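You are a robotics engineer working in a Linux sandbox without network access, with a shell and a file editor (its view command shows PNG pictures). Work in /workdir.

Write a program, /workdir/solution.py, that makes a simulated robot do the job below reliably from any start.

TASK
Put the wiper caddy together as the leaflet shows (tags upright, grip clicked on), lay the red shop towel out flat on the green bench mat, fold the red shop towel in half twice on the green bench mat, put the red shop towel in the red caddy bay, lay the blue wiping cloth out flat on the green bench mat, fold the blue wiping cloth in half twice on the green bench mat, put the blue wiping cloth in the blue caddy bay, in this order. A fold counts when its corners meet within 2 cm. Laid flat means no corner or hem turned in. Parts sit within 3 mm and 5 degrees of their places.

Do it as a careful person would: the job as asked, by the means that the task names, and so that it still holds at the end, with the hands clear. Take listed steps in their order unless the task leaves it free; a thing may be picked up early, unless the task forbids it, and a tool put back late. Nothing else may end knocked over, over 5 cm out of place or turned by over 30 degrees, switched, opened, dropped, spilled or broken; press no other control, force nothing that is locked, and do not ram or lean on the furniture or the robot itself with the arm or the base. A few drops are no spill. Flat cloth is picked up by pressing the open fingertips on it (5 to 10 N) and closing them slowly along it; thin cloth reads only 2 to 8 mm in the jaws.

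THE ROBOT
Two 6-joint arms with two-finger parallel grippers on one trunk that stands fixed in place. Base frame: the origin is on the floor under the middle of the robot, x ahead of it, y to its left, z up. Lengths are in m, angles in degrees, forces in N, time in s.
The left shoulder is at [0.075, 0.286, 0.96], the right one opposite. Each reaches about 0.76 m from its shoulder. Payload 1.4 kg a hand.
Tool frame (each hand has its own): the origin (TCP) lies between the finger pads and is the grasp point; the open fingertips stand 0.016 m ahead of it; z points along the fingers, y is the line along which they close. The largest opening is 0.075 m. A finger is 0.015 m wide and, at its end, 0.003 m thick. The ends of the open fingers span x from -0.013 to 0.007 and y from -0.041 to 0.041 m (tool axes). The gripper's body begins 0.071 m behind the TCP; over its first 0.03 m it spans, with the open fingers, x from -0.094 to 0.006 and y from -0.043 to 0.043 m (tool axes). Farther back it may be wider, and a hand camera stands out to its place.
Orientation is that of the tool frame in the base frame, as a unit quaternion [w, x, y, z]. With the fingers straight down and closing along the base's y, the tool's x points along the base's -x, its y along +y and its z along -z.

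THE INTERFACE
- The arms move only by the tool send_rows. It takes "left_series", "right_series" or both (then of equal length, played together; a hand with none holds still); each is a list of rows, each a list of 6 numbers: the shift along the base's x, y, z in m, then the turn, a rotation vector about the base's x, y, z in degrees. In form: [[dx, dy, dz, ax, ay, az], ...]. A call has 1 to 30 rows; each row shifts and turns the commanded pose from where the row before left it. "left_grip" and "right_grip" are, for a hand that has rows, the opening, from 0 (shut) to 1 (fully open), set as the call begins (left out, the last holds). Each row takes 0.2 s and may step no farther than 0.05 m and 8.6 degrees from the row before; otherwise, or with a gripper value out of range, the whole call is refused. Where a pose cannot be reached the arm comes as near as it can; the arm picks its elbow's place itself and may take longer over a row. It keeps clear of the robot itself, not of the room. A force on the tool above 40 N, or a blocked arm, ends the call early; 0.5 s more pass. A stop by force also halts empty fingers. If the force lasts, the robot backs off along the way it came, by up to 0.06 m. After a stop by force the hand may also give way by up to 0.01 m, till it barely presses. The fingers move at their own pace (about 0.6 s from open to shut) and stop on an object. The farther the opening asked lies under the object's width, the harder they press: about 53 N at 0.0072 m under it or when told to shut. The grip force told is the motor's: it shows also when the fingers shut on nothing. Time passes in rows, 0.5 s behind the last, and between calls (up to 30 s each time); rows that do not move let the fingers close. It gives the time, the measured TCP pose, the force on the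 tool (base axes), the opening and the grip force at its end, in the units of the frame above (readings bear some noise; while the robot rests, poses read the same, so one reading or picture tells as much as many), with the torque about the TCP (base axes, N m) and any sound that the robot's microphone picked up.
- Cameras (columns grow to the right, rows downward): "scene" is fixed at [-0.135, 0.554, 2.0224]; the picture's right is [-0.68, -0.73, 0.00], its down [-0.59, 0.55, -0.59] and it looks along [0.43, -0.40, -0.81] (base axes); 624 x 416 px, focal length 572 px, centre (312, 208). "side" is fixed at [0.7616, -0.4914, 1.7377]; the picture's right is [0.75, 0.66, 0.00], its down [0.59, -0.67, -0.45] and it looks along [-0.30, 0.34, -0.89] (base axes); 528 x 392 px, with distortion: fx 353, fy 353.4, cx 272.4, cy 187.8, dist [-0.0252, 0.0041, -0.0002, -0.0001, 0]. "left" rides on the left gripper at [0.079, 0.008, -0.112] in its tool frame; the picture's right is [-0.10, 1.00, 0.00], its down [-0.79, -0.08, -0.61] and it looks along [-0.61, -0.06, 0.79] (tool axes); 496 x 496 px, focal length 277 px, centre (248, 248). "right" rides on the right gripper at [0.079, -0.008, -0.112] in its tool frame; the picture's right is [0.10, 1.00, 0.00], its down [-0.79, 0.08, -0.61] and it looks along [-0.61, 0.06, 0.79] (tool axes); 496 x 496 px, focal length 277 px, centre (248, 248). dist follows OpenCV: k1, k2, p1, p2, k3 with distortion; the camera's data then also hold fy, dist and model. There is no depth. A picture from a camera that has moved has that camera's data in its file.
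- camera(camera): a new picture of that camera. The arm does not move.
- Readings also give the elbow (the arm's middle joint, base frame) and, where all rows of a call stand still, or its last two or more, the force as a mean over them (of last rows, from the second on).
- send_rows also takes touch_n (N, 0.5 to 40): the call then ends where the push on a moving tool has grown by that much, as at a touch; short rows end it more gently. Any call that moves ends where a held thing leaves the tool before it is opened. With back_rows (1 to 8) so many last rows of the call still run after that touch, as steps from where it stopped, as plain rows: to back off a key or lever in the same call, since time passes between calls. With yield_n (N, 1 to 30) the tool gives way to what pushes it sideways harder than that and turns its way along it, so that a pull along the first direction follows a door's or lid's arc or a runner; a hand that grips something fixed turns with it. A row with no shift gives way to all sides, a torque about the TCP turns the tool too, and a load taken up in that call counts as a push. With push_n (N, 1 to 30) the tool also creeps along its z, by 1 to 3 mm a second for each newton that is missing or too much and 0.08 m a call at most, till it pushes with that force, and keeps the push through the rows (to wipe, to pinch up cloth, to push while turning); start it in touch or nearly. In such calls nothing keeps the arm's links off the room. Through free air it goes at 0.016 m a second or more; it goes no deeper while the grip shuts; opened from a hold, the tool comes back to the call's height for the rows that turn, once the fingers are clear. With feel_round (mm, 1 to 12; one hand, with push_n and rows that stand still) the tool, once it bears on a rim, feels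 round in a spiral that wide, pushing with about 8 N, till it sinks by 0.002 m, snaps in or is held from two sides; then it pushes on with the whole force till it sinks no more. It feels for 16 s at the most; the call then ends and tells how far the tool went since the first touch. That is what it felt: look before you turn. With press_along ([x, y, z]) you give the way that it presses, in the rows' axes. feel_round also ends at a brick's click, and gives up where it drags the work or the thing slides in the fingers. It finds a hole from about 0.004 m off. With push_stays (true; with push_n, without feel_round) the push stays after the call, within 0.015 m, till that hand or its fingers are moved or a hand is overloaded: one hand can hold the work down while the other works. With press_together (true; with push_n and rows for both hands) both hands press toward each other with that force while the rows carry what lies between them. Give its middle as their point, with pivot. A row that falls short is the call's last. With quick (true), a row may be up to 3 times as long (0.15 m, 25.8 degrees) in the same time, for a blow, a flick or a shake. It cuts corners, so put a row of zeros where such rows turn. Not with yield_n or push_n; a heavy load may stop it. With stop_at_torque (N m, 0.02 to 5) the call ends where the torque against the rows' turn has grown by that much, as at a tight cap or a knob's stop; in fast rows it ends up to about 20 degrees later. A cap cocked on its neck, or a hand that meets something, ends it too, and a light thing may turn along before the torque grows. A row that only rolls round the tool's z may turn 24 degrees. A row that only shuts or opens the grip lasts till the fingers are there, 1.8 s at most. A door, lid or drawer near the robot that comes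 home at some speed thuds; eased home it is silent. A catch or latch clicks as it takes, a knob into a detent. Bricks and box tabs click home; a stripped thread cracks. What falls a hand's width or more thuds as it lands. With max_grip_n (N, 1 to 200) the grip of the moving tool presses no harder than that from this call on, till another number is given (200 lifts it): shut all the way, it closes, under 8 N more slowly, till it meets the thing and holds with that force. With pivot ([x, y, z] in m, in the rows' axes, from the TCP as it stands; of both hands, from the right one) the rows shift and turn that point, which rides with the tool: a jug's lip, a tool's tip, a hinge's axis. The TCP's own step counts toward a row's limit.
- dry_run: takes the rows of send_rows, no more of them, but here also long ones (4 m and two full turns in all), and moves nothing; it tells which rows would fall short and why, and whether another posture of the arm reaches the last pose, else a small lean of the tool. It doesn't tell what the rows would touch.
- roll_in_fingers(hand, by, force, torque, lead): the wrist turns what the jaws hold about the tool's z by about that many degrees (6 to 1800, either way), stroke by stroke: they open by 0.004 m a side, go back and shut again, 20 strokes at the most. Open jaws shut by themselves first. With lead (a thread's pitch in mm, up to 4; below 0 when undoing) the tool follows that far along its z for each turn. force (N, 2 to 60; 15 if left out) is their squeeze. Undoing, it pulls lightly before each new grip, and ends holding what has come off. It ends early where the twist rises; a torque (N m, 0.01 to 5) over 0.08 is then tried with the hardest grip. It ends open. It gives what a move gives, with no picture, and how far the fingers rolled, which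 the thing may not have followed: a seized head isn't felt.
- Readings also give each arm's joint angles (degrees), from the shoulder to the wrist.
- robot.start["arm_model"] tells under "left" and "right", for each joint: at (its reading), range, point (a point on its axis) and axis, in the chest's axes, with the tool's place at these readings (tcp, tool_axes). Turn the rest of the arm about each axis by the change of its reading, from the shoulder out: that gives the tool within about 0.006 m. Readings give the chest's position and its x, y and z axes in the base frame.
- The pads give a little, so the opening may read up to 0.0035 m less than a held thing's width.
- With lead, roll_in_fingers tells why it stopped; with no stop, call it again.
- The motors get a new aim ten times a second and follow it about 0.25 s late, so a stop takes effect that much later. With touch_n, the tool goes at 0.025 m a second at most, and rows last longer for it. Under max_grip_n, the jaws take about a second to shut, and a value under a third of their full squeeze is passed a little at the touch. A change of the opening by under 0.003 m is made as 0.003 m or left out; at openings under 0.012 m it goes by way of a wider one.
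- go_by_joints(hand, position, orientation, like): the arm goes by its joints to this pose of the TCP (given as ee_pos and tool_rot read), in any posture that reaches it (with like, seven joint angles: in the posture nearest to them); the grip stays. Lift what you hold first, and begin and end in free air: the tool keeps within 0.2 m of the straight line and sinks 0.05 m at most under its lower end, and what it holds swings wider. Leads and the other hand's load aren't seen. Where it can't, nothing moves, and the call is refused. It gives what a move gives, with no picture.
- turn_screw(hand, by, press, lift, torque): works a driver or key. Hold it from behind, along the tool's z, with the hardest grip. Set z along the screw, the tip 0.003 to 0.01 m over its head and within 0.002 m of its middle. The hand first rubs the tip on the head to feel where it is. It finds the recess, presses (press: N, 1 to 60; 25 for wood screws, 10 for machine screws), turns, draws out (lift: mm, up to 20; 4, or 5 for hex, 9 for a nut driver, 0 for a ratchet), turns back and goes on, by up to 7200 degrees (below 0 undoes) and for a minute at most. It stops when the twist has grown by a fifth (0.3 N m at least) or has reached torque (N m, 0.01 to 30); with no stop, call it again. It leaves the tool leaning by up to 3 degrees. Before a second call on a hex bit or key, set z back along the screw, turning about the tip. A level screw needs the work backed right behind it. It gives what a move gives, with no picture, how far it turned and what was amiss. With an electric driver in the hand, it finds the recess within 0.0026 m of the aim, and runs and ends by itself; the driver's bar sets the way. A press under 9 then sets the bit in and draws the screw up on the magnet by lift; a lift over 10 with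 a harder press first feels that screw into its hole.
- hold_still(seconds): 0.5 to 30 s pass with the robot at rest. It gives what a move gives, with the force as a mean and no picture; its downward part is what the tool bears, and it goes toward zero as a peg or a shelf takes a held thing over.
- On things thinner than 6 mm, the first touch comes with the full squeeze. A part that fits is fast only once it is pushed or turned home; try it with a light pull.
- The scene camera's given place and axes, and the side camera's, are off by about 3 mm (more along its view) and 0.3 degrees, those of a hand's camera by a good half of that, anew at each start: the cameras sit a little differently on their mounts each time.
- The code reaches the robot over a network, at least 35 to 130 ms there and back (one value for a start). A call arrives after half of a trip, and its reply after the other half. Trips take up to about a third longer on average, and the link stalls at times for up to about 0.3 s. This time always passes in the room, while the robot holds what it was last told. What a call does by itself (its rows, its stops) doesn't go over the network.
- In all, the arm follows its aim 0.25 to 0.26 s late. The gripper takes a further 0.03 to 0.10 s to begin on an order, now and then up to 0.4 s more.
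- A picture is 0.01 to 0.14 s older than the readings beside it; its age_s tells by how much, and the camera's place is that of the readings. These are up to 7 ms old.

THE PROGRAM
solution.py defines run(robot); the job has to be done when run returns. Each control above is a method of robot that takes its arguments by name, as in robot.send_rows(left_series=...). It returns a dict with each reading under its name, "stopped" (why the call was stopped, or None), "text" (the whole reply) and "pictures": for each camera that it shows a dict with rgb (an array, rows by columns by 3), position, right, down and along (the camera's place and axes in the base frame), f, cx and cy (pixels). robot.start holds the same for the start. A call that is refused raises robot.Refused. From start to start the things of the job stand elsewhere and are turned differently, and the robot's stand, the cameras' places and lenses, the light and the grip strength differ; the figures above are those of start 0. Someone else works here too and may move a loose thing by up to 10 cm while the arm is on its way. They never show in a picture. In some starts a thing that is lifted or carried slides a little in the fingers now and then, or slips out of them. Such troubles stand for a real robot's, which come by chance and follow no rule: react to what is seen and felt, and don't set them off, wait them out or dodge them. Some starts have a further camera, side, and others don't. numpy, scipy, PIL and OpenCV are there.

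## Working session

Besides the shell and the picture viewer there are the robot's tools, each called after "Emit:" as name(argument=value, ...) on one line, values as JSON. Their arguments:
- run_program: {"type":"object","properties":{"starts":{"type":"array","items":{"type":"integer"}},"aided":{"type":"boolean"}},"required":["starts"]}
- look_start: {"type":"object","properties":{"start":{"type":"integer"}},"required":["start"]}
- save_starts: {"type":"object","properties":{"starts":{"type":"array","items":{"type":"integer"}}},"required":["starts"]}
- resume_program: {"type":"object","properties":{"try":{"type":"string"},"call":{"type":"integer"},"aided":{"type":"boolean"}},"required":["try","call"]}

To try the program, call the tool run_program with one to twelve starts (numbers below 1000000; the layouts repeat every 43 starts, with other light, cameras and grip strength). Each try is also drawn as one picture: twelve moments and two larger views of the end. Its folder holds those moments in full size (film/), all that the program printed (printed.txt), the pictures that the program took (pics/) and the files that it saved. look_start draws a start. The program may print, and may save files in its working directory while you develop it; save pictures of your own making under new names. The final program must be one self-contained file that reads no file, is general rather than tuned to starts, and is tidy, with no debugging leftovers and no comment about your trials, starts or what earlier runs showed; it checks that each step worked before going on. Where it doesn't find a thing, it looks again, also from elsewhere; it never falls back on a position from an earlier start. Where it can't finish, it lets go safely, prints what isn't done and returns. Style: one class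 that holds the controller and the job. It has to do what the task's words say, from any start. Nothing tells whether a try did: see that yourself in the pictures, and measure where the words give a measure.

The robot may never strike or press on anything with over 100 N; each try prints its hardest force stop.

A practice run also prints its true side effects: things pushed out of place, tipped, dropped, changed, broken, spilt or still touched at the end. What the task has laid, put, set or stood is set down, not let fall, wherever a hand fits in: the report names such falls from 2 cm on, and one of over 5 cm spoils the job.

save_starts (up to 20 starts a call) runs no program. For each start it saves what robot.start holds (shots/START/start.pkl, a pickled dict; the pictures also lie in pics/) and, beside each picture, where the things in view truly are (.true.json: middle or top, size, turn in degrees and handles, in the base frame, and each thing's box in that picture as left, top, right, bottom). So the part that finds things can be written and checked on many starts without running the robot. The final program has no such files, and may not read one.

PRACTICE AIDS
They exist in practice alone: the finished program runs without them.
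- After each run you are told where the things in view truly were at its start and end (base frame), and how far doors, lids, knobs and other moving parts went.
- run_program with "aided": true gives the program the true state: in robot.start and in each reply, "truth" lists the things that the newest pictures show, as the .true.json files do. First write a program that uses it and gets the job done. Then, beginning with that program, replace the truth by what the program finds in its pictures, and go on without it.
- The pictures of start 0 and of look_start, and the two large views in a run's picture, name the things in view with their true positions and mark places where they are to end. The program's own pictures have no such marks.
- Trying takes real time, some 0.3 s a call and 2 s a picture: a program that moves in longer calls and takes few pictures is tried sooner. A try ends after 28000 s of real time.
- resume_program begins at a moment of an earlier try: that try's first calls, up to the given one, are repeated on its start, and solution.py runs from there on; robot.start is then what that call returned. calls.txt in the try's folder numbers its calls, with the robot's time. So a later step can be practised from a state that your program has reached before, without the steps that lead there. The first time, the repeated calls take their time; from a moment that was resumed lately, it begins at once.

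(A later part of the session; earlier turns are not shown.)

View /workdir/v/a.png

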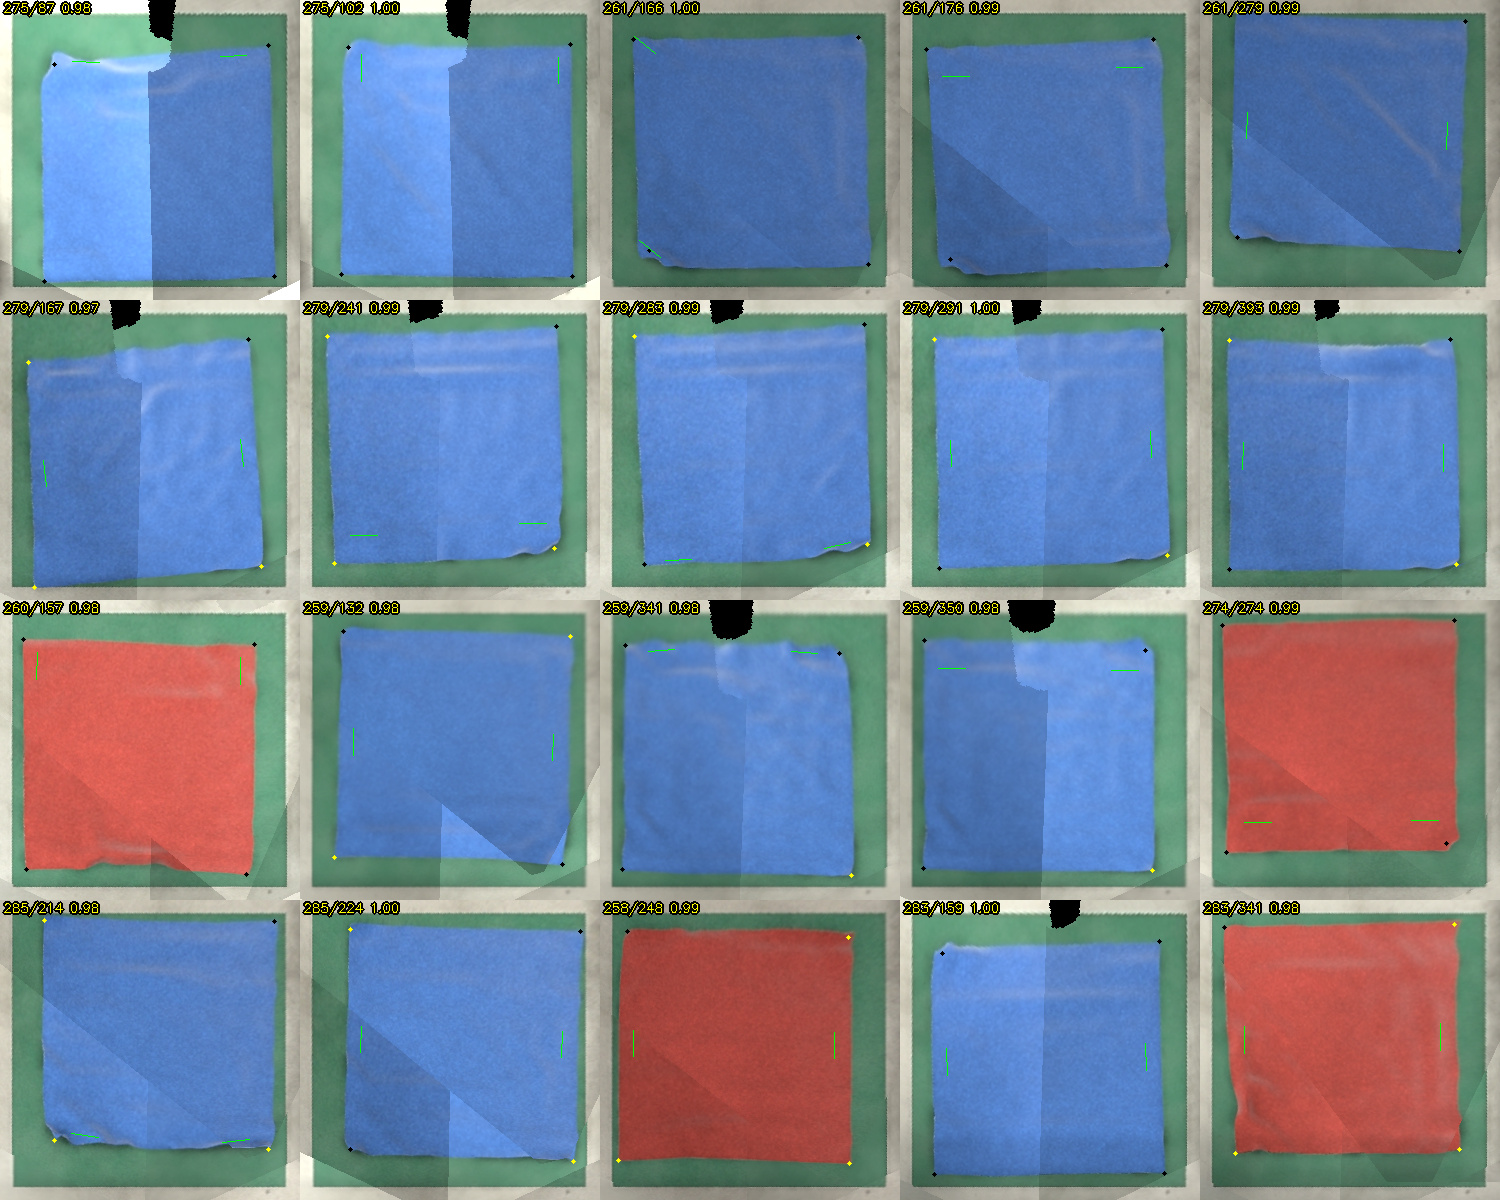

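```bash
cd /workdir; wc -l src/*.py; cat src/10_head.py
```

```text
   547 src/10_head.py
   141 src/15_parts.py
   413 src/20_core.py
   404 src/30_assembly.py
   160 src/40_cloth.py
   455 src/50_fold.py
    26 src/60_job.py
     4 src/90_run.py
  2150 total
"""Assemble the wiper caddy, then spread, fold and stow the two cloths.

Places are in metres in the bench frame: its origin is on the bench top under
the middle of the green mat, x runs away from the robot, y to its left, z up.
A pose is a pair (position, rotation matrix).
"""
import itertools
import re
from functools import partial

import cv2
import numpy as np
from scipy.ndimage import gaussian_filter1d, maximum_filter1d
from scipy.optimize import least_squares, minimize
from scipy.spatial.transform import Rotation

HANDS = ('left', 'right')
SIDE = {'left': 1, 'right': -1}
OTHER = {'left': 'right', 'right': 'left'}
X, Y, Z = np.eye(3)

# The robot.
FINGERS_DOWN = np.diag([-1.0, 1.0, -1.0])
ARM_FOOT = np.array([0.06, 0.3, 0.96])
SHOULDER_OFFSET, UPPER_ARM, WRIST_LINK = 0.02, 0.264, 0.074
FOREARM = np.array([0.245, 0.0, 0.06])
WRIST_TO_TCP = np.array([0.044, 0.0, 0.1663])
TOOL_IN_WRIST = np.array([[0.0, 0.0, 1.0], [0.0, 1.0, 0.0], [-1.0, 0.0, 0.0]])
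JOINT_RANGE = np.radians([[-148, 173], [-88, 118], [30, 175], [-88, 88], [2, 178], [-118, 118]])
JOINT_STIFFNESS = np.array([80.0, 80.0, 80.0, 10.0, 10.0, 10.0])
TRUNK_FRONT, TRUNK_TOP, NEAREST_REACH = 0.16, 0.9, 0.17
STEADY_ELBOW = np.radians(47)
FULL_OPENING = 0.075
FINGERTIP = 0.016
# Balls (x, y, z in the tool frame, radius) that cover the fingers, the gripper and its camera.
HAND_BALLS = np.array([[-0.003, 0, 0.0, 0.018], [-0.02, 0, -0.03, 0.03], [-0.02, 0.025, -0.065, 0.03],
                       [-0.02, -0.025, -0.065, 0.03], [-0.072, 0.025, -0.065, 0.03], [-0.072, -0.025, -0.065, 0.03],
                       [-0.048, 0, -0.11, 0.036], [-0.048, 0, -0.16, 0.036], [0.03, 0, -0.118, 0.014],
                       [0.077, 0, -0.118, 0.018]])
FINGER_OUTLINE = np.array([[0.004, 0, 0.018], [0.004, 0.003, 0.018], [0.003, 0.029, -0.056], [0.003, 0.029, -0.07],
                           [0.003, 0, -0.07], [-0.05, 0, -0.028], [-0.095, 0, -0.045]])
BODY_OUTLINE = np.array([[0.003, 0, -0.052], [0.003, 0.05, -0.052], [0.0, 0.05, -0.11], [0.0, 0, -0.11]])
# Spread of the terms that make up an arm's pose error, as error_terms() orders them.
ERROR_SPREAD = np.r_[[0.03] * 6, [0.01] * 3, [0.012] * 2, [0.0025] * 3, 0.0023, [0.0005] * 5,
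                     [0.012] * 3, [0.003] * 12, [0.0005] * 3]
POSE_NOISE = np.r_[[0.0007] * 3, [0.0015] * 3]

# The bench, the mat, the caddy and the leaflet.
BENCH_HEIGHT = 0.74
MAT_HALF, MAT_TOP, MAT_COLOUR = 0.165, 0.002, np.array([0.65, 1.0, 0.8])
PATCH_HALF, PATCH_TOP = np.array([0.06, 0.065]), 0.005
BAY_X = {'red': -0.0972, 'blue': 0.0972}
CADDY_HALF, CADDY_TOP = np.array([0.193, 0.1]), 0.05
CADDY_WALLS = [((0, 0.0985, 0), (0.386, 0.003, 0.05)), ((0, -0.0985, 0), (0.386, 0.003, 0.05)),
               ((0.1915, 0, 0), (0.003, 0.2, 0.05)), ((-0.1915, 0, 0), (0.003, 0.2, 0.05))]
LEAFLET_SIZE, LEAFLET_LEAN = (0.02, 0.42, 0.306), 30

# The caddy's parts: their sizes, how high their feet are in their stands, and how much of them a stand hides.
PART_SIZE = {'divider': (0.192, 0.005, 0.084), 'grip': (0.09, 0.024, 0.026),
             'red tag': (0.06, 0.004, 0.07), 'blue tag': (0.06, 0.004, 0.07)}
PART_FOOT = {'divider': 0.006, 'grip': 0.0, 'red tag': 0.006, 'blue tag': 0.006}
STAND_DEPTH = 0.02
# Where their feet belong in the caddy's frame (place and yaw), and how high above that they begin to go in.
PART_SEAT = {'divider': ((0, 0, 0.004), 90), 'grip': ((0, 0, 0.074), 90),
             'red tag': ((-0.0997, 0.1028, 0.004), 0), 'blue tag': ((0.0997, 0.1028, 0.004), 0)}
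PART_MOUTH = {'divider': 0.046, 'grip': 0.014, 'red tag': 0.032, 'blue tag': 0.032}
# How far they may be rolled over when they have fallen, the likeliest first.
PART_ROLLS = {'divider': (90, 70, 50, 25), 'grip': (78, 180), 'red tag': (90, 65, 45, 20), 'blue tag': (90, 65, 45, 20)}
PART_MATCH = 0.36
CARRY_HEIGHT = 0.19
# What the right hand looks at to find them, and its yaw for each.
OVERVIEW = (((0.0, -0.12, 0), 20), ((0.2, -0.08, 0), 20), ((0.25, -0.35, 0), -5), ((0.15, -0.48, 0), -45), ((-0.04, -0.5, 0), -75))

# The cloths, and the part of the bench that is mapped to find them.
CLOTH_SIDE, CLOTH_TOP = 0.27, 0.004
FOLDED_SIZE = CLOTH_SIDE / np.array([(1, 1), (2, 1), (2, 2)])
PINCH_WIDTH, PINCH_FORCE = 0.036, 7.0
OVERHANG, HEM_HOLD, HEM_STEP, SCOOP_ASIDE, FOUR_LAYERS = 0.01, 0.0075, 0.0105, 0.015, 0.0037
SPREAD_STEPS, STROKES, FOLD_MISSES = 80, 10, 12
MAP_LOW, MAP_HIGH, MAP_STEP = np.array([-0.3, -0.46]), np.array([0.38, 0.6]), 0.0015


# ---------------------------------------------------------------- geometry

def unit(vector):
    vector = np.asarray(vector, float)
    return vector / (np.linalg.norm(vector, axis=-1, keepdims=True) + 1e-12)


def length(vector):
    return np.linalg.norm(vector, axis=-1)


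def cross(a, b):
    return a[..., 0] * b[..., 1] - a[..., 1] * b[..., 0]


def turn(axis, degrees):
    return from_rotvec(np.radians(degrees) * unit(axis))


def from_rotvec(vector):
    return cv2.Rodrigues(np.asarray(vector, float))[0]


def to_rotvec(rotation):
    return Rotation.from_matrix(rotation).as_rotvec()


def heading(vector):
    return np.degrees(np.arctan2(vector[1], vector[0]))


def toward(degrees):
    return np.array([np.cos(np.radians(degrees)), np.sin(np.radians(degrees)), 0.0])


def wrap(degrees, period=360):
    return (degrees + period / 2) % period - period / 2


def at_height(point, z):
    return np.array([point[0], point[1], z])


def shifted(pose, shift):
    return pose[0] + shift, pose[1]


def compose(outer, inner):
    return outer[0] + outer[1] @ inner[0], outer[1] @ inner[1]


def inverse(pose):
    return -pose[1].T @ pose[0], pose[1].T


def carried(pose, points):
    """Points given in the frame of the pose, in the outer frame."""
    return np.asarray(points, float) @ pose[1].T + pose[0]


def nudged(pose, twist, about=None):
    """The pose shifted by twist[:3] and turned by twist[3:] about a point (its origin if left out)."""
    about = pose[0] if about is None else about
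    rotation = from_rotvec(twist[3:6])
    return about + twist[:3] + rotation @ (pose[0] - about), rotation @ pose[1]


def twist_between(start, end):
    return np.r_[end[0] - start[0], to_rotvec(end[1] @ start[1].T)]


def hand_rotation(yaw, lean=0.0, lean_heading=None):
    """Fingers down and turned by yaw, then with their tips swung out toward lean_heading."""
    lean_heading = yaw if lean_heading is None else lean_heading
    return turn(toward(lean_heading - 90), lean) @ turn(Z, yaw) @ FINGERS_DOWN


def tipped(tilt):
    """The rotation that tips the upright toward a level vector by as many degrees as that is long."""
    return from_rotvec(np.radians(np.cross(Z, tilt)))


def swing_and_yaw(rotation):
    """Split a hand's rotation into the swing from straight down (a rotation vector) and the yaw."""
    swing = unit(np.cross(-Z, rotation[:, 2])) * np.arccos(np.clip(-rotation[2, 2], -1, 1))
    return swing, heading(-(from_rotvec(-swing) @ rotation)[:, 0])


def bay_floor(caddy, colour):
    """The pose of the middle of a bay's coloured floor."""
    return compose(caddy, (np.array([BAY_X[colour], 0, PATCH_TOP]), np.eye(3)))


def jacobian(function, x):
    value = function(x)
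    return value, np.stack([(function(x + 1e-6 * e) - value) / 1e-6 for e in np.eye(len(x))], 1)


# ---------------------------------------------------------------- the arms, in the robot's base frame

def arm_joints(hand, pose):
    """The joint angles for a tool pose, and the least room to a limit (below 0: out of reach)."""
    side = SIDE[hand]
    wrist = pose[0] - pose[1] @ WRIST_TO_TCP - ARM_FOOT * [1, side, 1]
    azimuth = np.arctan2(wrist[1], wrist[0])
    c, s = np.cos(azimuth), np.sin(azimuth)
    m = np.array([[c, s, 0], [-s, c, 0], [0, 0, 1]]) @ pose[1] @ TOOL_IN_WRIST.T
    pitch, sway, roll = np.arctan2(-m[2, 0], m[0, 0]), np.arcsin(np.clip(m[1, 0], -1, 1)), np.arctan2(-m[1, 2], m[1, 1])
    out = np.hypot(wrist[0], wrist[1]) - SHOULDER_OFFSET - WRIST_LINK * np.cos(pitch)
    up = wrist[2] + WRIST_LINK * np.sin(pitch)
    forearm = length(FOREARM)
    stretch = (out ** 2 + up ** 2 - UPPER_ARM ** 2 - forearm ** 2) / (2 * UPPER_ARM * forearm)
    bend = np.arccos(np.clip(stretch, -1, 1))
    shoulder = np.arctan2(out, up) - np.arctan2(forearm * np.sin(bend), UPPER_ARM + forearm * np.cos(bend))
    elbow = bend + np.arctan2(FOREARM[2], FOREARM[0])
    q = np.array([-side * azimuth, shoulder, elbow, pitch - shoulder - elbow + np.pi / 2,
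                  np.pi / 2 + side * sway, -side * roll])
    return q, min((q - JOINT_RANGE[:, 0]).min(), (JOINT_RANGE[:, 1] - q).min(), 1.5 * (1 - stretch))


def arm_axes(hand, q):
    """The direction of each joint's axis, a point on it, and the tool's pose."""
    side = SIDE[hand]
    base = from_rotvec(-side * q[0] * Z)
    upper = base @ from_rotvec(q[1] * Y)
    fore = upper @ from_rotvec((q[2] - np.pi / 2) * Y)
    link = fore @ from_rotvec(q[3] * Y)
    wrist = link @ from_rotvec(side * (q[4] - np.pi / 2) * Z)
    points = np.cumsum([ARM_FOOT * [1, side, 1], SHOULDER_OFFSET * base[:, 0], UPPER_ARM * upper[:, 2],
                        fore @ FOREARM, WRIST_LINK * link[:, 0], 0.035 * wrist[:, 0]], axis=0)
    axes = np.array([-side * Z, base[:, 1], base[:, 1], base[:, 1], side * link[:, 2], -side * wrist[:, 0]])
    tool = wrist @ from_rotvec(-side * q[5] * X) @ TOOL_IN_WRIST
    return axes, points, (points[4] + tool @ WRIST_TO_TCP, tool)


def arm_balls(hand, pose):
    """The centres and radii of balls that cover the hand and then the arm."""
    axes, points, _ = arm_axes(hand, arm_joints(hand, pose)[0])
    raised = points[2] + 0.05 * unit(np.cross(points[3] - points[2], axes[2]))
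    centres = np.vstack([carried(pose, HAND_BALLS[:, :3]), points[4] + 0.066 * SIDE[hand] * axes[4],
                         np.linspace(points[3], raised, 6), np.linspace(points[2], points[1], 5)])
    return centres, np.r_[HAND_BALLS[:, 3], 0.046, 0.052, [0.056] * 5, 0.066, [0.056] * 4]


def ball_gap(a, b):
    return (length(a[0][:, None] - b[0][None]) - a[1][:, None] - b[1][None]).min()


def jaw_points(pose, opening):
    """Points all over both fingers and the gripper's body."""
    body = np.array(list(itertools.product((-0.094, 0.006), (0, 0.043), (-0.071, -0.101))))
    ends = np.vstack([list(itertools.combinations(corners, 2)) for corners in (FINGER_OUTLINE + opening / 2 * Y, body)])
    half = np.linspace(ends[:, 0], ends[:, 1], 9).reshape(-1, 3)
    return carried(pose, np.r_[half, half * [1, -1, 1]])


def box_corners(foot, size):
    return carried(foot, np.array(list(itertools.product((-0.5, 0.5), (-0.5, 0.5), (0, 1)))) * size)


def box_gap(points, foot, size):
    """How far points lie outside a box, given by the pose under its middle and its size."""
    off = abs(carried(inverse(foot), points) - size[2] / 2 * Z) - np.array(size) / 2
    return length(np.maximum(off, 0)) + np.minimum(off.max(-1), 0)


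def error_terms(hand, pose, play):
    """How the true tool moves off its reading (6 x n) with each source of error: joint zeros,
    the arm's mounting, the hand's mounting, backlash, sag under weight and eccentric encoders."""
    q = arm_joints(hand, pose)[0]
    axes, points, _ = arm_axes(hand, q)
    joints = np.c_[np.cross(axes, pose[0] - points), axes]
    masses = np.array([1.3, 1.0, 0.45, 0.4, 0.7])
    centres = np.r_[(points[1:4] + points[2:5]) / 2, [points[5], points[5] + 0.05 * pose[1][:, 2]]]
    loads = [2 * masses[i - 1:] @ np.cross(centres[i - 1:] - points[i], -Z) @ axes[i] for i in (1, 2, 3)]
    nothing = np.zeros((3, 3))
    return np.vstack([joints, np.eye(3, 6), np.c_[np.cross([X, Y], pose[0] - points[0]), [X, Y]],
                      np.c_[nothing, pose[1].T], joints * play[:, None], joints[1:4] * np.c_[loads],
                      joints * np.sin(q)[:, None], joints * np.cos(q)[:, None], np.c_[pose[1].T, nothing]]).T


# ---------------------------------------------------------------- pictures

def project(view, points, camera=None):
    """The pixels at which a picture shows the points."""
    position, rotation = camera or view['camera']
    local = (np.asarray(points, float) - position) @ rotation
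    flat = local[..., :2] / np.maximum(local[..., 2:], 1e-3)
    square = np.minimum((flat ** 2).sum(-1, keepdims=True), 2)
    return flat * (1 + square * (view['lens'][0] + square * view['lens'][1])) * view['focus'] + view['centre']


def rays(view, pixels, camera=None):
    bent = (np.asarray(pixels, float) - view['centre']) / view['focus']
    flat = bent
    for _ in range(3 if view['lens'].any() else 0):
        square = (flat ** 2).sum(-1, keepdims=True)
        flat = bent / (1 + square * (view['lens'][0] + square * view['lens'][1]))
    return unit(np.concatenate([flat, np.ones(flat.shape[:-1] + (1,))], -1) @ (camera or view['camera'])[1].T)


def on_plane(view, pixels, z, camera=None):
    """The points at height z that a picture shows at the pixels."""
    position = (camera or view['camera'])[0]
    direction = rays(view, pixels, camera)
    return position + direction * ((z - position[2]) / np.minimum(direction[..., 2], -1e-3))[..., None]


def sample(image, pixels, outside=0):
    """The image's values between pixels."""
    pixels = np.asarray(pixels, np.float32)
    count = pixels.size // 2
    grid = np.resize(pixels, (count // 1024 + 1, 1024, 2))
    values = cv2.remap(image, grid, None, cv2.INTER_LINEAR, borderMode=cv2.BORDER_CONSTANT, borderValue=[outside] * 3)
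    return values.reshape((-1,) + image.shape[2:])[:count].reshape(pixels.shape[:-1] + image.shape[2:])


def disc(radius):
    return cv2.getStructuringElement(cv2.MORPH_ELLIPSE, (2 * radius + 1, 2 * radius + 1))


def colour_masks(rgb):
    r, g, b = np.moveaxis(cv2.GaussianBlur(rgb.astype(np.float32), (0, 0), 0.8) + 4, 2, 0)
    masks = {'green': (g > 1.18 * r) & (g > 1.07 * b),
             'red': (r > 1.3 * g) & (r > 1.3 * b) & (r - g > 2.2 * (g - b)),
             'blue': (b > 1.42 * r) & (b > 1.17 * g)}
    return {name: mask.astype(np.uint8) for name, mask in masks.items()}


def white_balance(rgb):
    """The gains that give the mat its own colour; None if the picture shows too little of it."""
    mat = rgb[cv2.erode(colour_masks(rgb)['green'] * (rgb[..., 1] > 45), disc(4)) > 0]
    return (MAT_COLOUR / np.median(mat / mat[:, 1:2], 0)).astype(np.float32) if len(mat) > 2000 else None


def outline_points(view, mask, spacing=3):
    """Points on a mask's outline, exact to a part of a pixel, where a light grey lies beyond it."""
    mask = cv2.morphologyEx(mask, cv2.MORPH_OPEN, disc(1))
    lines = [c[::spacing, 0] for c in cv2.findContours(mask, cv2.RETR_LIST, cv2.CHAIN_APPROX_NONE)[0] if len(c) > 30]
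    points = np.vstack(lines + [np.zeros((0, 2))])
    points = points[((points > 5) & (points < np.array(mask.shape[::-1]) - 6)).all(1)]
    if not len(points):
        return points
    soft = cv2.GaussianBlur(mask.astype(np.float32), (0, 0), 2)
    normals = -unit(sample(np.dstack([cv2.Sobel(soft, -1, 1, 0), cv2.Sobel(soft, -1, 0, 1)]), points))
    sideways = normals[:, None, ::-1] * [1, -1]
    for _ in range(3):
        across = points[:, None] + np.linspace(-3.5, 3.5, 15)[:, None] * normals[:, None]
        profile = sum(sample(view['image'], across + k * sideways) for k in (-1, 0, 1)) / 3
        beyond = profile[:, -2:].mean(1)
        contrast = profile[:, :2].mean(1) - beyond
        inside = ((profile - beyond[:, None]) * contrast[:, None]).sum(2) / (length(contrast)[:, None] ** 2 + 1e-6)
        offset = inside[:, 2:-2].sum(1) / 2 - 2.75
        points = points + np.clip(offset, -2, 2)[:, None] * normals
    grey = (beyond.min(1) > 70) & (beyond.max(1) < 1.3 * beyond.min(1))
    return points[grey & (abs(offset) < 0.6) & (length(contrast) > 30)]


def rectangle_misfit(view, pixels, camera, place, half):
    """How far (in pixels) outline points lie off the edge of a level rectangle."""
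    points = on_plane(view, pixels, place[0][2], camera)
    off = (abs(carried(inverse(place), points)[:, :2]) - half).max(1)
    return off / length(points - camera[0]) * view['focus'][0]


def robust_fit(misfit, covariance, scales):
    """Gauss-Newton fit from a prior that shuts out ever more of the strays; gives the
    solution, the information that the picture holds about it, and the misfit left."""
    prior = np.linalg.inv(covariance)
    x = np.zeros(len(prior))
    for scale in scales:
        off, slope = jacobian(misfit, x)
        weighted = slope.T / (1 + (off / scale) ** 2) ** 2 / scale ** 2
        information = weighted @ slope
        x = x - np.linalg.solve(information + prior, weighted @ off + prior @ x)
    return x, information, misfit(x)


def covered(view, bodies):
    """The part of a picture that convex bodies, each given by its corners, cover, with a margin."""
    mask = np.zeros(view['image'].shape[:2], np.uint8)
    for corners in bodies:
        if (unit(corners - view['camera'][0]) @ view['camera'][1][:, 2]).mean() > 0.3:
            cv2.fillConvexPoly(mask, cv2.convexHull(np.clip(project(view, corners), -3000, 3000).astype(np.int32)), 1)
    return cv2.dilate(mask, disc(4))


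def hidden_pixels(view, opening, balls):
    """The part of a picture that the camera's own gripper (if it has one) and the arms' balls may hide."""
    bodies = [carried(view['tool'], outline * [1, side, 1]) for side in ((1, -1) if 'tool' in view else ())
              for outline in (FINGER_OUTLINE + [0, opening / 2, 0], BODY_OUTLINE)]
    for centre, radius in balls:
        sight = centre - view['camera'][0]
        across = unit(np.cross(sight, view['camera'][1][:, 0]))
        bodies.append(np.array([centre + radius * turn(sight, angle) @ across for angle in range(0, 360, 30)]))
    return covered(view, bodies)


def level_grid(low, high, step, z):
    xs, ys = np.arange(low[0], high[0], step), np.arange(low[1], high[1], step)
    return np.stack(np.broadcast_arrays(xs[:, None], ys[None, :], z), -1)


def cloth_shape(colour, views):
    """A cloth as seen from above: its mask on the bench's map, outline, area, middle and corners,
    and the points of the outline beyond which no view has seen; None if there is no cloth."""
    grid = level_grid(MAP_LOW, MAP_HIGH, MAP_STEP, CLOTH_TOP)
    share, known = np.ones(grid.shape[:2], np.float32), np.zeros(grid.shape[:2], bool)
    for view in views:
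        pixels = project(view, grid)
        clear = sample(view['clear'].astype(np.float32), pixels) > 0.99
        share = np.where(clear, np.minimum(share, sample(view[colour].astype(np.float32), pixels)), share)
        known |= clear
    mask = cv2.morphologyEx((known & (share > 0.5)).astype(np.uint8), cv2.MORPH_OPEN, disc(1))
    lines = cv2.findContours(cv2.morphologyEx(mask, cv2.MORPH_CLOSE, disc(2)), cv2.RETR_EXTERNAL, cv2.CHAIN_APPROX_NONE)[0]
    line = max(lines, key=cv2.contourArea, default=None)
    if line is None or cv2.contourArea(line) * MAP_STEP ** 2 < 0.005:
        return None
    mask = cv2.drawContours(np.zeros_like(mask), [line], -1, 1, -1)
    cells = line[:, 0, ::-1]
    outline = even_loop(MAP_LOW + MAP_STEP * cells)
    return {'colour': colour, 'mask': mask, 'outline': outline, 'area': mask.sum() * MAP_STEP ** 2,
            'depth': cv2.distanceTransform(mask, cv2.DIST_L2, 5) * MAP_STEP,
            'middle': grid[mask > 0].mean(0)[:2], 'corners': outline_corners(outline),
            'unseen': (MAP_LOW + MAP_STEP * cells)[cv2.erode(known.astype(np.uint8), disc(2))[tuple(cells.T)] == 0]}


def on_map(image, points):
    return sample(image, ((np.asarray(points)[..., :2] - MAP_LOW) / MAP_STEP)[..., ::-1])


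def pinch_spot(cloth, target, yaw, width):
    """The point nearest the target at which both fingertips, that far apart, come down on the cloth."""
    points = level_grid(target - 0.06, target + 0.06, 0.002, 0.0).reshape(-1, 3)
    depth = np.min([on_map(cloth['depth'], points + way * (width / 2 + 0.002) * toward(yaw + 90) + end * toward(yaw))
                    for way in (1, -1) for end in (-0.007, 0.005)], 0)
    return points[np.argmin(length(points[:, :2] - target) + 10 * np.maximum(0.008 - depth, 0)), :2]


def even_loop(points):
    """A closed line, smoothed, running anticlockwise in steps of one millimetre."""
    points = gaussian_filter1d(points, 1.2, axis=0, mode='wrap')
    if cross(points, np.roll(points, -1, 0)).sum() < 0:
        points = points[::-1]
    points = np.r_[points, points[:1]]
    run = np.r_[0, np.cumsum(length(np.diff(points, axis=0)))]
    return np.stack([np.interp(np.arange(0, run[-1], 0.001), run, axis) for axis in points.T], 1)


def fit_line(points):
    """A point on the best line through the points, and its direction from the first toward the last."""
    middle = points.mean(0)
    direction = np.linalg.svd(points - middle, full_matrices=False)[2][0]
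    return middle, direction * np.sign(direction @ (points[-1] - points[0]))


def outline_corners(outline):
    """The jutting corners of an outline, with the direction of both sides and how far each runs straight."""
    back, ahead = outline - np.roll(outline, 14, 0), np.roll(outline, -14, 0) - outline
    bend = np.degrees(np.arctan2(cross(back, ahead), (back * ahead).sum(1)))
    corners = []
    for index in np.flatnonzero((bend > 28) & (bend == maximum_filter1d(bend, 31, mode='wrap'))):
        sides, runs = [], []
        for way in (-1, 1):
            points = outline[(index + way * np.arange(4, 400)) % len(outline)]
            sides.append(fit_line(points[:28])[1])
            runs.append(next((n for n in range(16, 390, 4)
                              if abs(cross(unit(points[n] - points[0]), points[:n] - points[0])).max() > 0.002 + 2e-5 * n),
                             390) * 0.001)
        corners.append({'index': index, 'point': outline[index], 'sides': sides, 'runs': runs,
                        'inward': unit(sides[0] + sides[1]),
                        'angle': np.degrees(np.arccos(np.clip(sides[0] @ sides[1], -1, 1)))})
    return corners


def corner_merit(corner):
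    """How much a corner of the outline looks like a corner of the cloth itself, from 0 to 1."""
    square = np.exp(-((corner['angle'] - 90) / 20) ** 2)
    pointed = np.clip((100 - corner['angle']) / 30, 0, 1)
    return square * np.prod(np.minimum(1, np.array(corner['runs']) / 0.06)) + 0.35 * pointed * (1 - square)


def likely_hems(cloth):
    """Pairs of the outline's corners with their merit, those first that most look like the ends of one hem."""
    hems = []
    for a, b in itertools.permutations(cloth['corners'], 2):
        span = b['point'] - a['point']
        between = np.roll(cloth['outline'], -a['index'], 0)[:(b['index'] - a['index']) % len(cloth['outline'])]
        bulge = cross(between - a['point'], unit(span)).max()
        share = length(span) / CLOTH_SIDE
        straight = np.exp(-bulge / 0.025) * share ** 2
        if share > 0.4:
            merit = (0.25 + corner_merit(a)) * (0.25 + corner_merit(b)) * (0.15 + straight if share < 1.05 else 0.05)
            hems.append((merit, a, b))
    return sorted(hems, key=lambda hem: -hem[0])


def cloth_corners(cloth):
    """The corners of the four-sided figure that best fits a cloth's outline: far left, near left, near right, far right."""
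    outline = cloth['outline']
    yaw = wrap(cv2.minAreaRect(outline.astype(np.float32))[2], 90)
    tips = [(outline @ toward(yaw + 45 + 90 * k)[:2]).argmax() for k in range(4)]
    lines = []
    for first, last in zip(np.roll(tips, 1), tips):
        side = np.roll(outline, -first, 0)[:max((last - first) % len(outline), 12)]
        lines.append(fit_line(side[len(side) // 12:-(len(side) // 12)]))
    return np.array([a + along * cross(b - a, across) / max(cross(along, across), 0.1)
                     for (a, along), (b, across) in zip(lines, lines[1:] + lines[:1])])


def rectangle_faults(cloth, depth, width):
    """How a cloth's outline differs from a rectangle that lies square to the robot: by how much each side
    is too long (left, near, right, far), how much of each corner is missing, and its deepest dent or bulge."""
    corners, outline = cloth_corners(cloth), cloth['outline']
    sides = np.roll(corners, -1, 0) - corners
    off = cross(outline[:, None] - corners, unit(sides)).max(1)
    return length(sides) - [depth, width] * 2, length(outline[:, None] - corners).min(0), abs(off).max()


def hem_faults(cloth):
    """For a cloth that lies nearly open: its four tips in the order of cloth_corners(), how much of each
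    is turned in, and how much too short and how dented the hem is that follows each."""
    outline = cloth['outline']
    yaw = wrap(cv2.minAreaRect(outline.astype(np.float32))[2], 90)
    ends, blunt = [], []
    for k in range(4):
        diagonal = toward(yaw + 45 + 90 * k)[:2]
        out = outline @ diagonal
        ends.append(out.argmax())
        blunt.append(np.ptp(cross(outline[out > out.max() - 0.01], diagonal)) / 2 - 0.012)
    tips = outline[ends]
    hems = np.roll(tips, -1, 0) - tips
    dents = [abs(cross(np.roll(outline, -first, 0)[:(last - first) % len(outline) + 1] - outline[first], unit(hem))).max()
             for first, last, hem in zip(ends, np.roll(ends, -1), hems)]
    return tips, np.array(blunt), CLOTH_SIDE - length(hems), np.array(dents)


def lies_flat(cloth):
    """Whether a cloth lies on the mat, square to the robot, with no corner or hem turned in."""
    tips, blunt, short, dent = hem_faults(cloth)
    return (blunt.max() < 0.007 and all(abs(short) < [0.01, 0.013] * 2) and dent.max() < 0.009
            and abs(tips).max() < MAT_HALF + 0.006 and abs(wrap(heading(tips[0] - tips[1]), 90)) < 12)


def lies_folded(cloth, folds, slack):
    """Whether a cloth lies square on the mat with the outline that it has after so many clean folds."""
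    sides, missing, dent = rectangle_faults(cloth, *FOLDED_SIZE[folds])
    return (sides.min() > -0.008 - slack and sides.max() < 0.011 + slack and missing.max() < 0.007 + 0.003 * folds + slack
            and dent < 0.006 + 0.002 * folds + slack and abs(cloth['outline']).max() < MAT_HALF + 0.003 + slack)


def hem_edges(view, colour, point, inward):
    """How far inward of a point a folded cloth begins, and how far the dark edge of its upper layer lies."""
    reach = np.arange(-0.03, 0.045, 0.0005)
    lines = point + reach[:, None] * inward + np.linspace(-0.013, 0.013, 27)[:, None, None] * np.cross(Z, inward)
    cloth, light = (sample(image.astype(np.float32), project(view, lines)).reshape(9, 3, -1).mean(1)
                    for image in (view[colour], np.log(view['image'].max(2) + 10)))
    lower = reach[(cloth > 0.5).argmax(1)]
    dark = cv2.morphologyEx(light, cv2.MORPH_BLACKHAT, np.ones((1, 9))) * (reach > lower[:, None] + 0.003)
    for line in (1, 2, 3, 4):
        dark[line] += maximum_filter1d(dark[line - 1], 5)
        dark[8 - line] += maximum_filter1d(dark[9 - line], 5)
    say('PINCH edges', (lower * 1000).round(1), dark[4].max().round(2))
    return np.median(lower), reach[dark[4].argmax()] if dark[4].max() > 0.55 else np.median(lower)
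```

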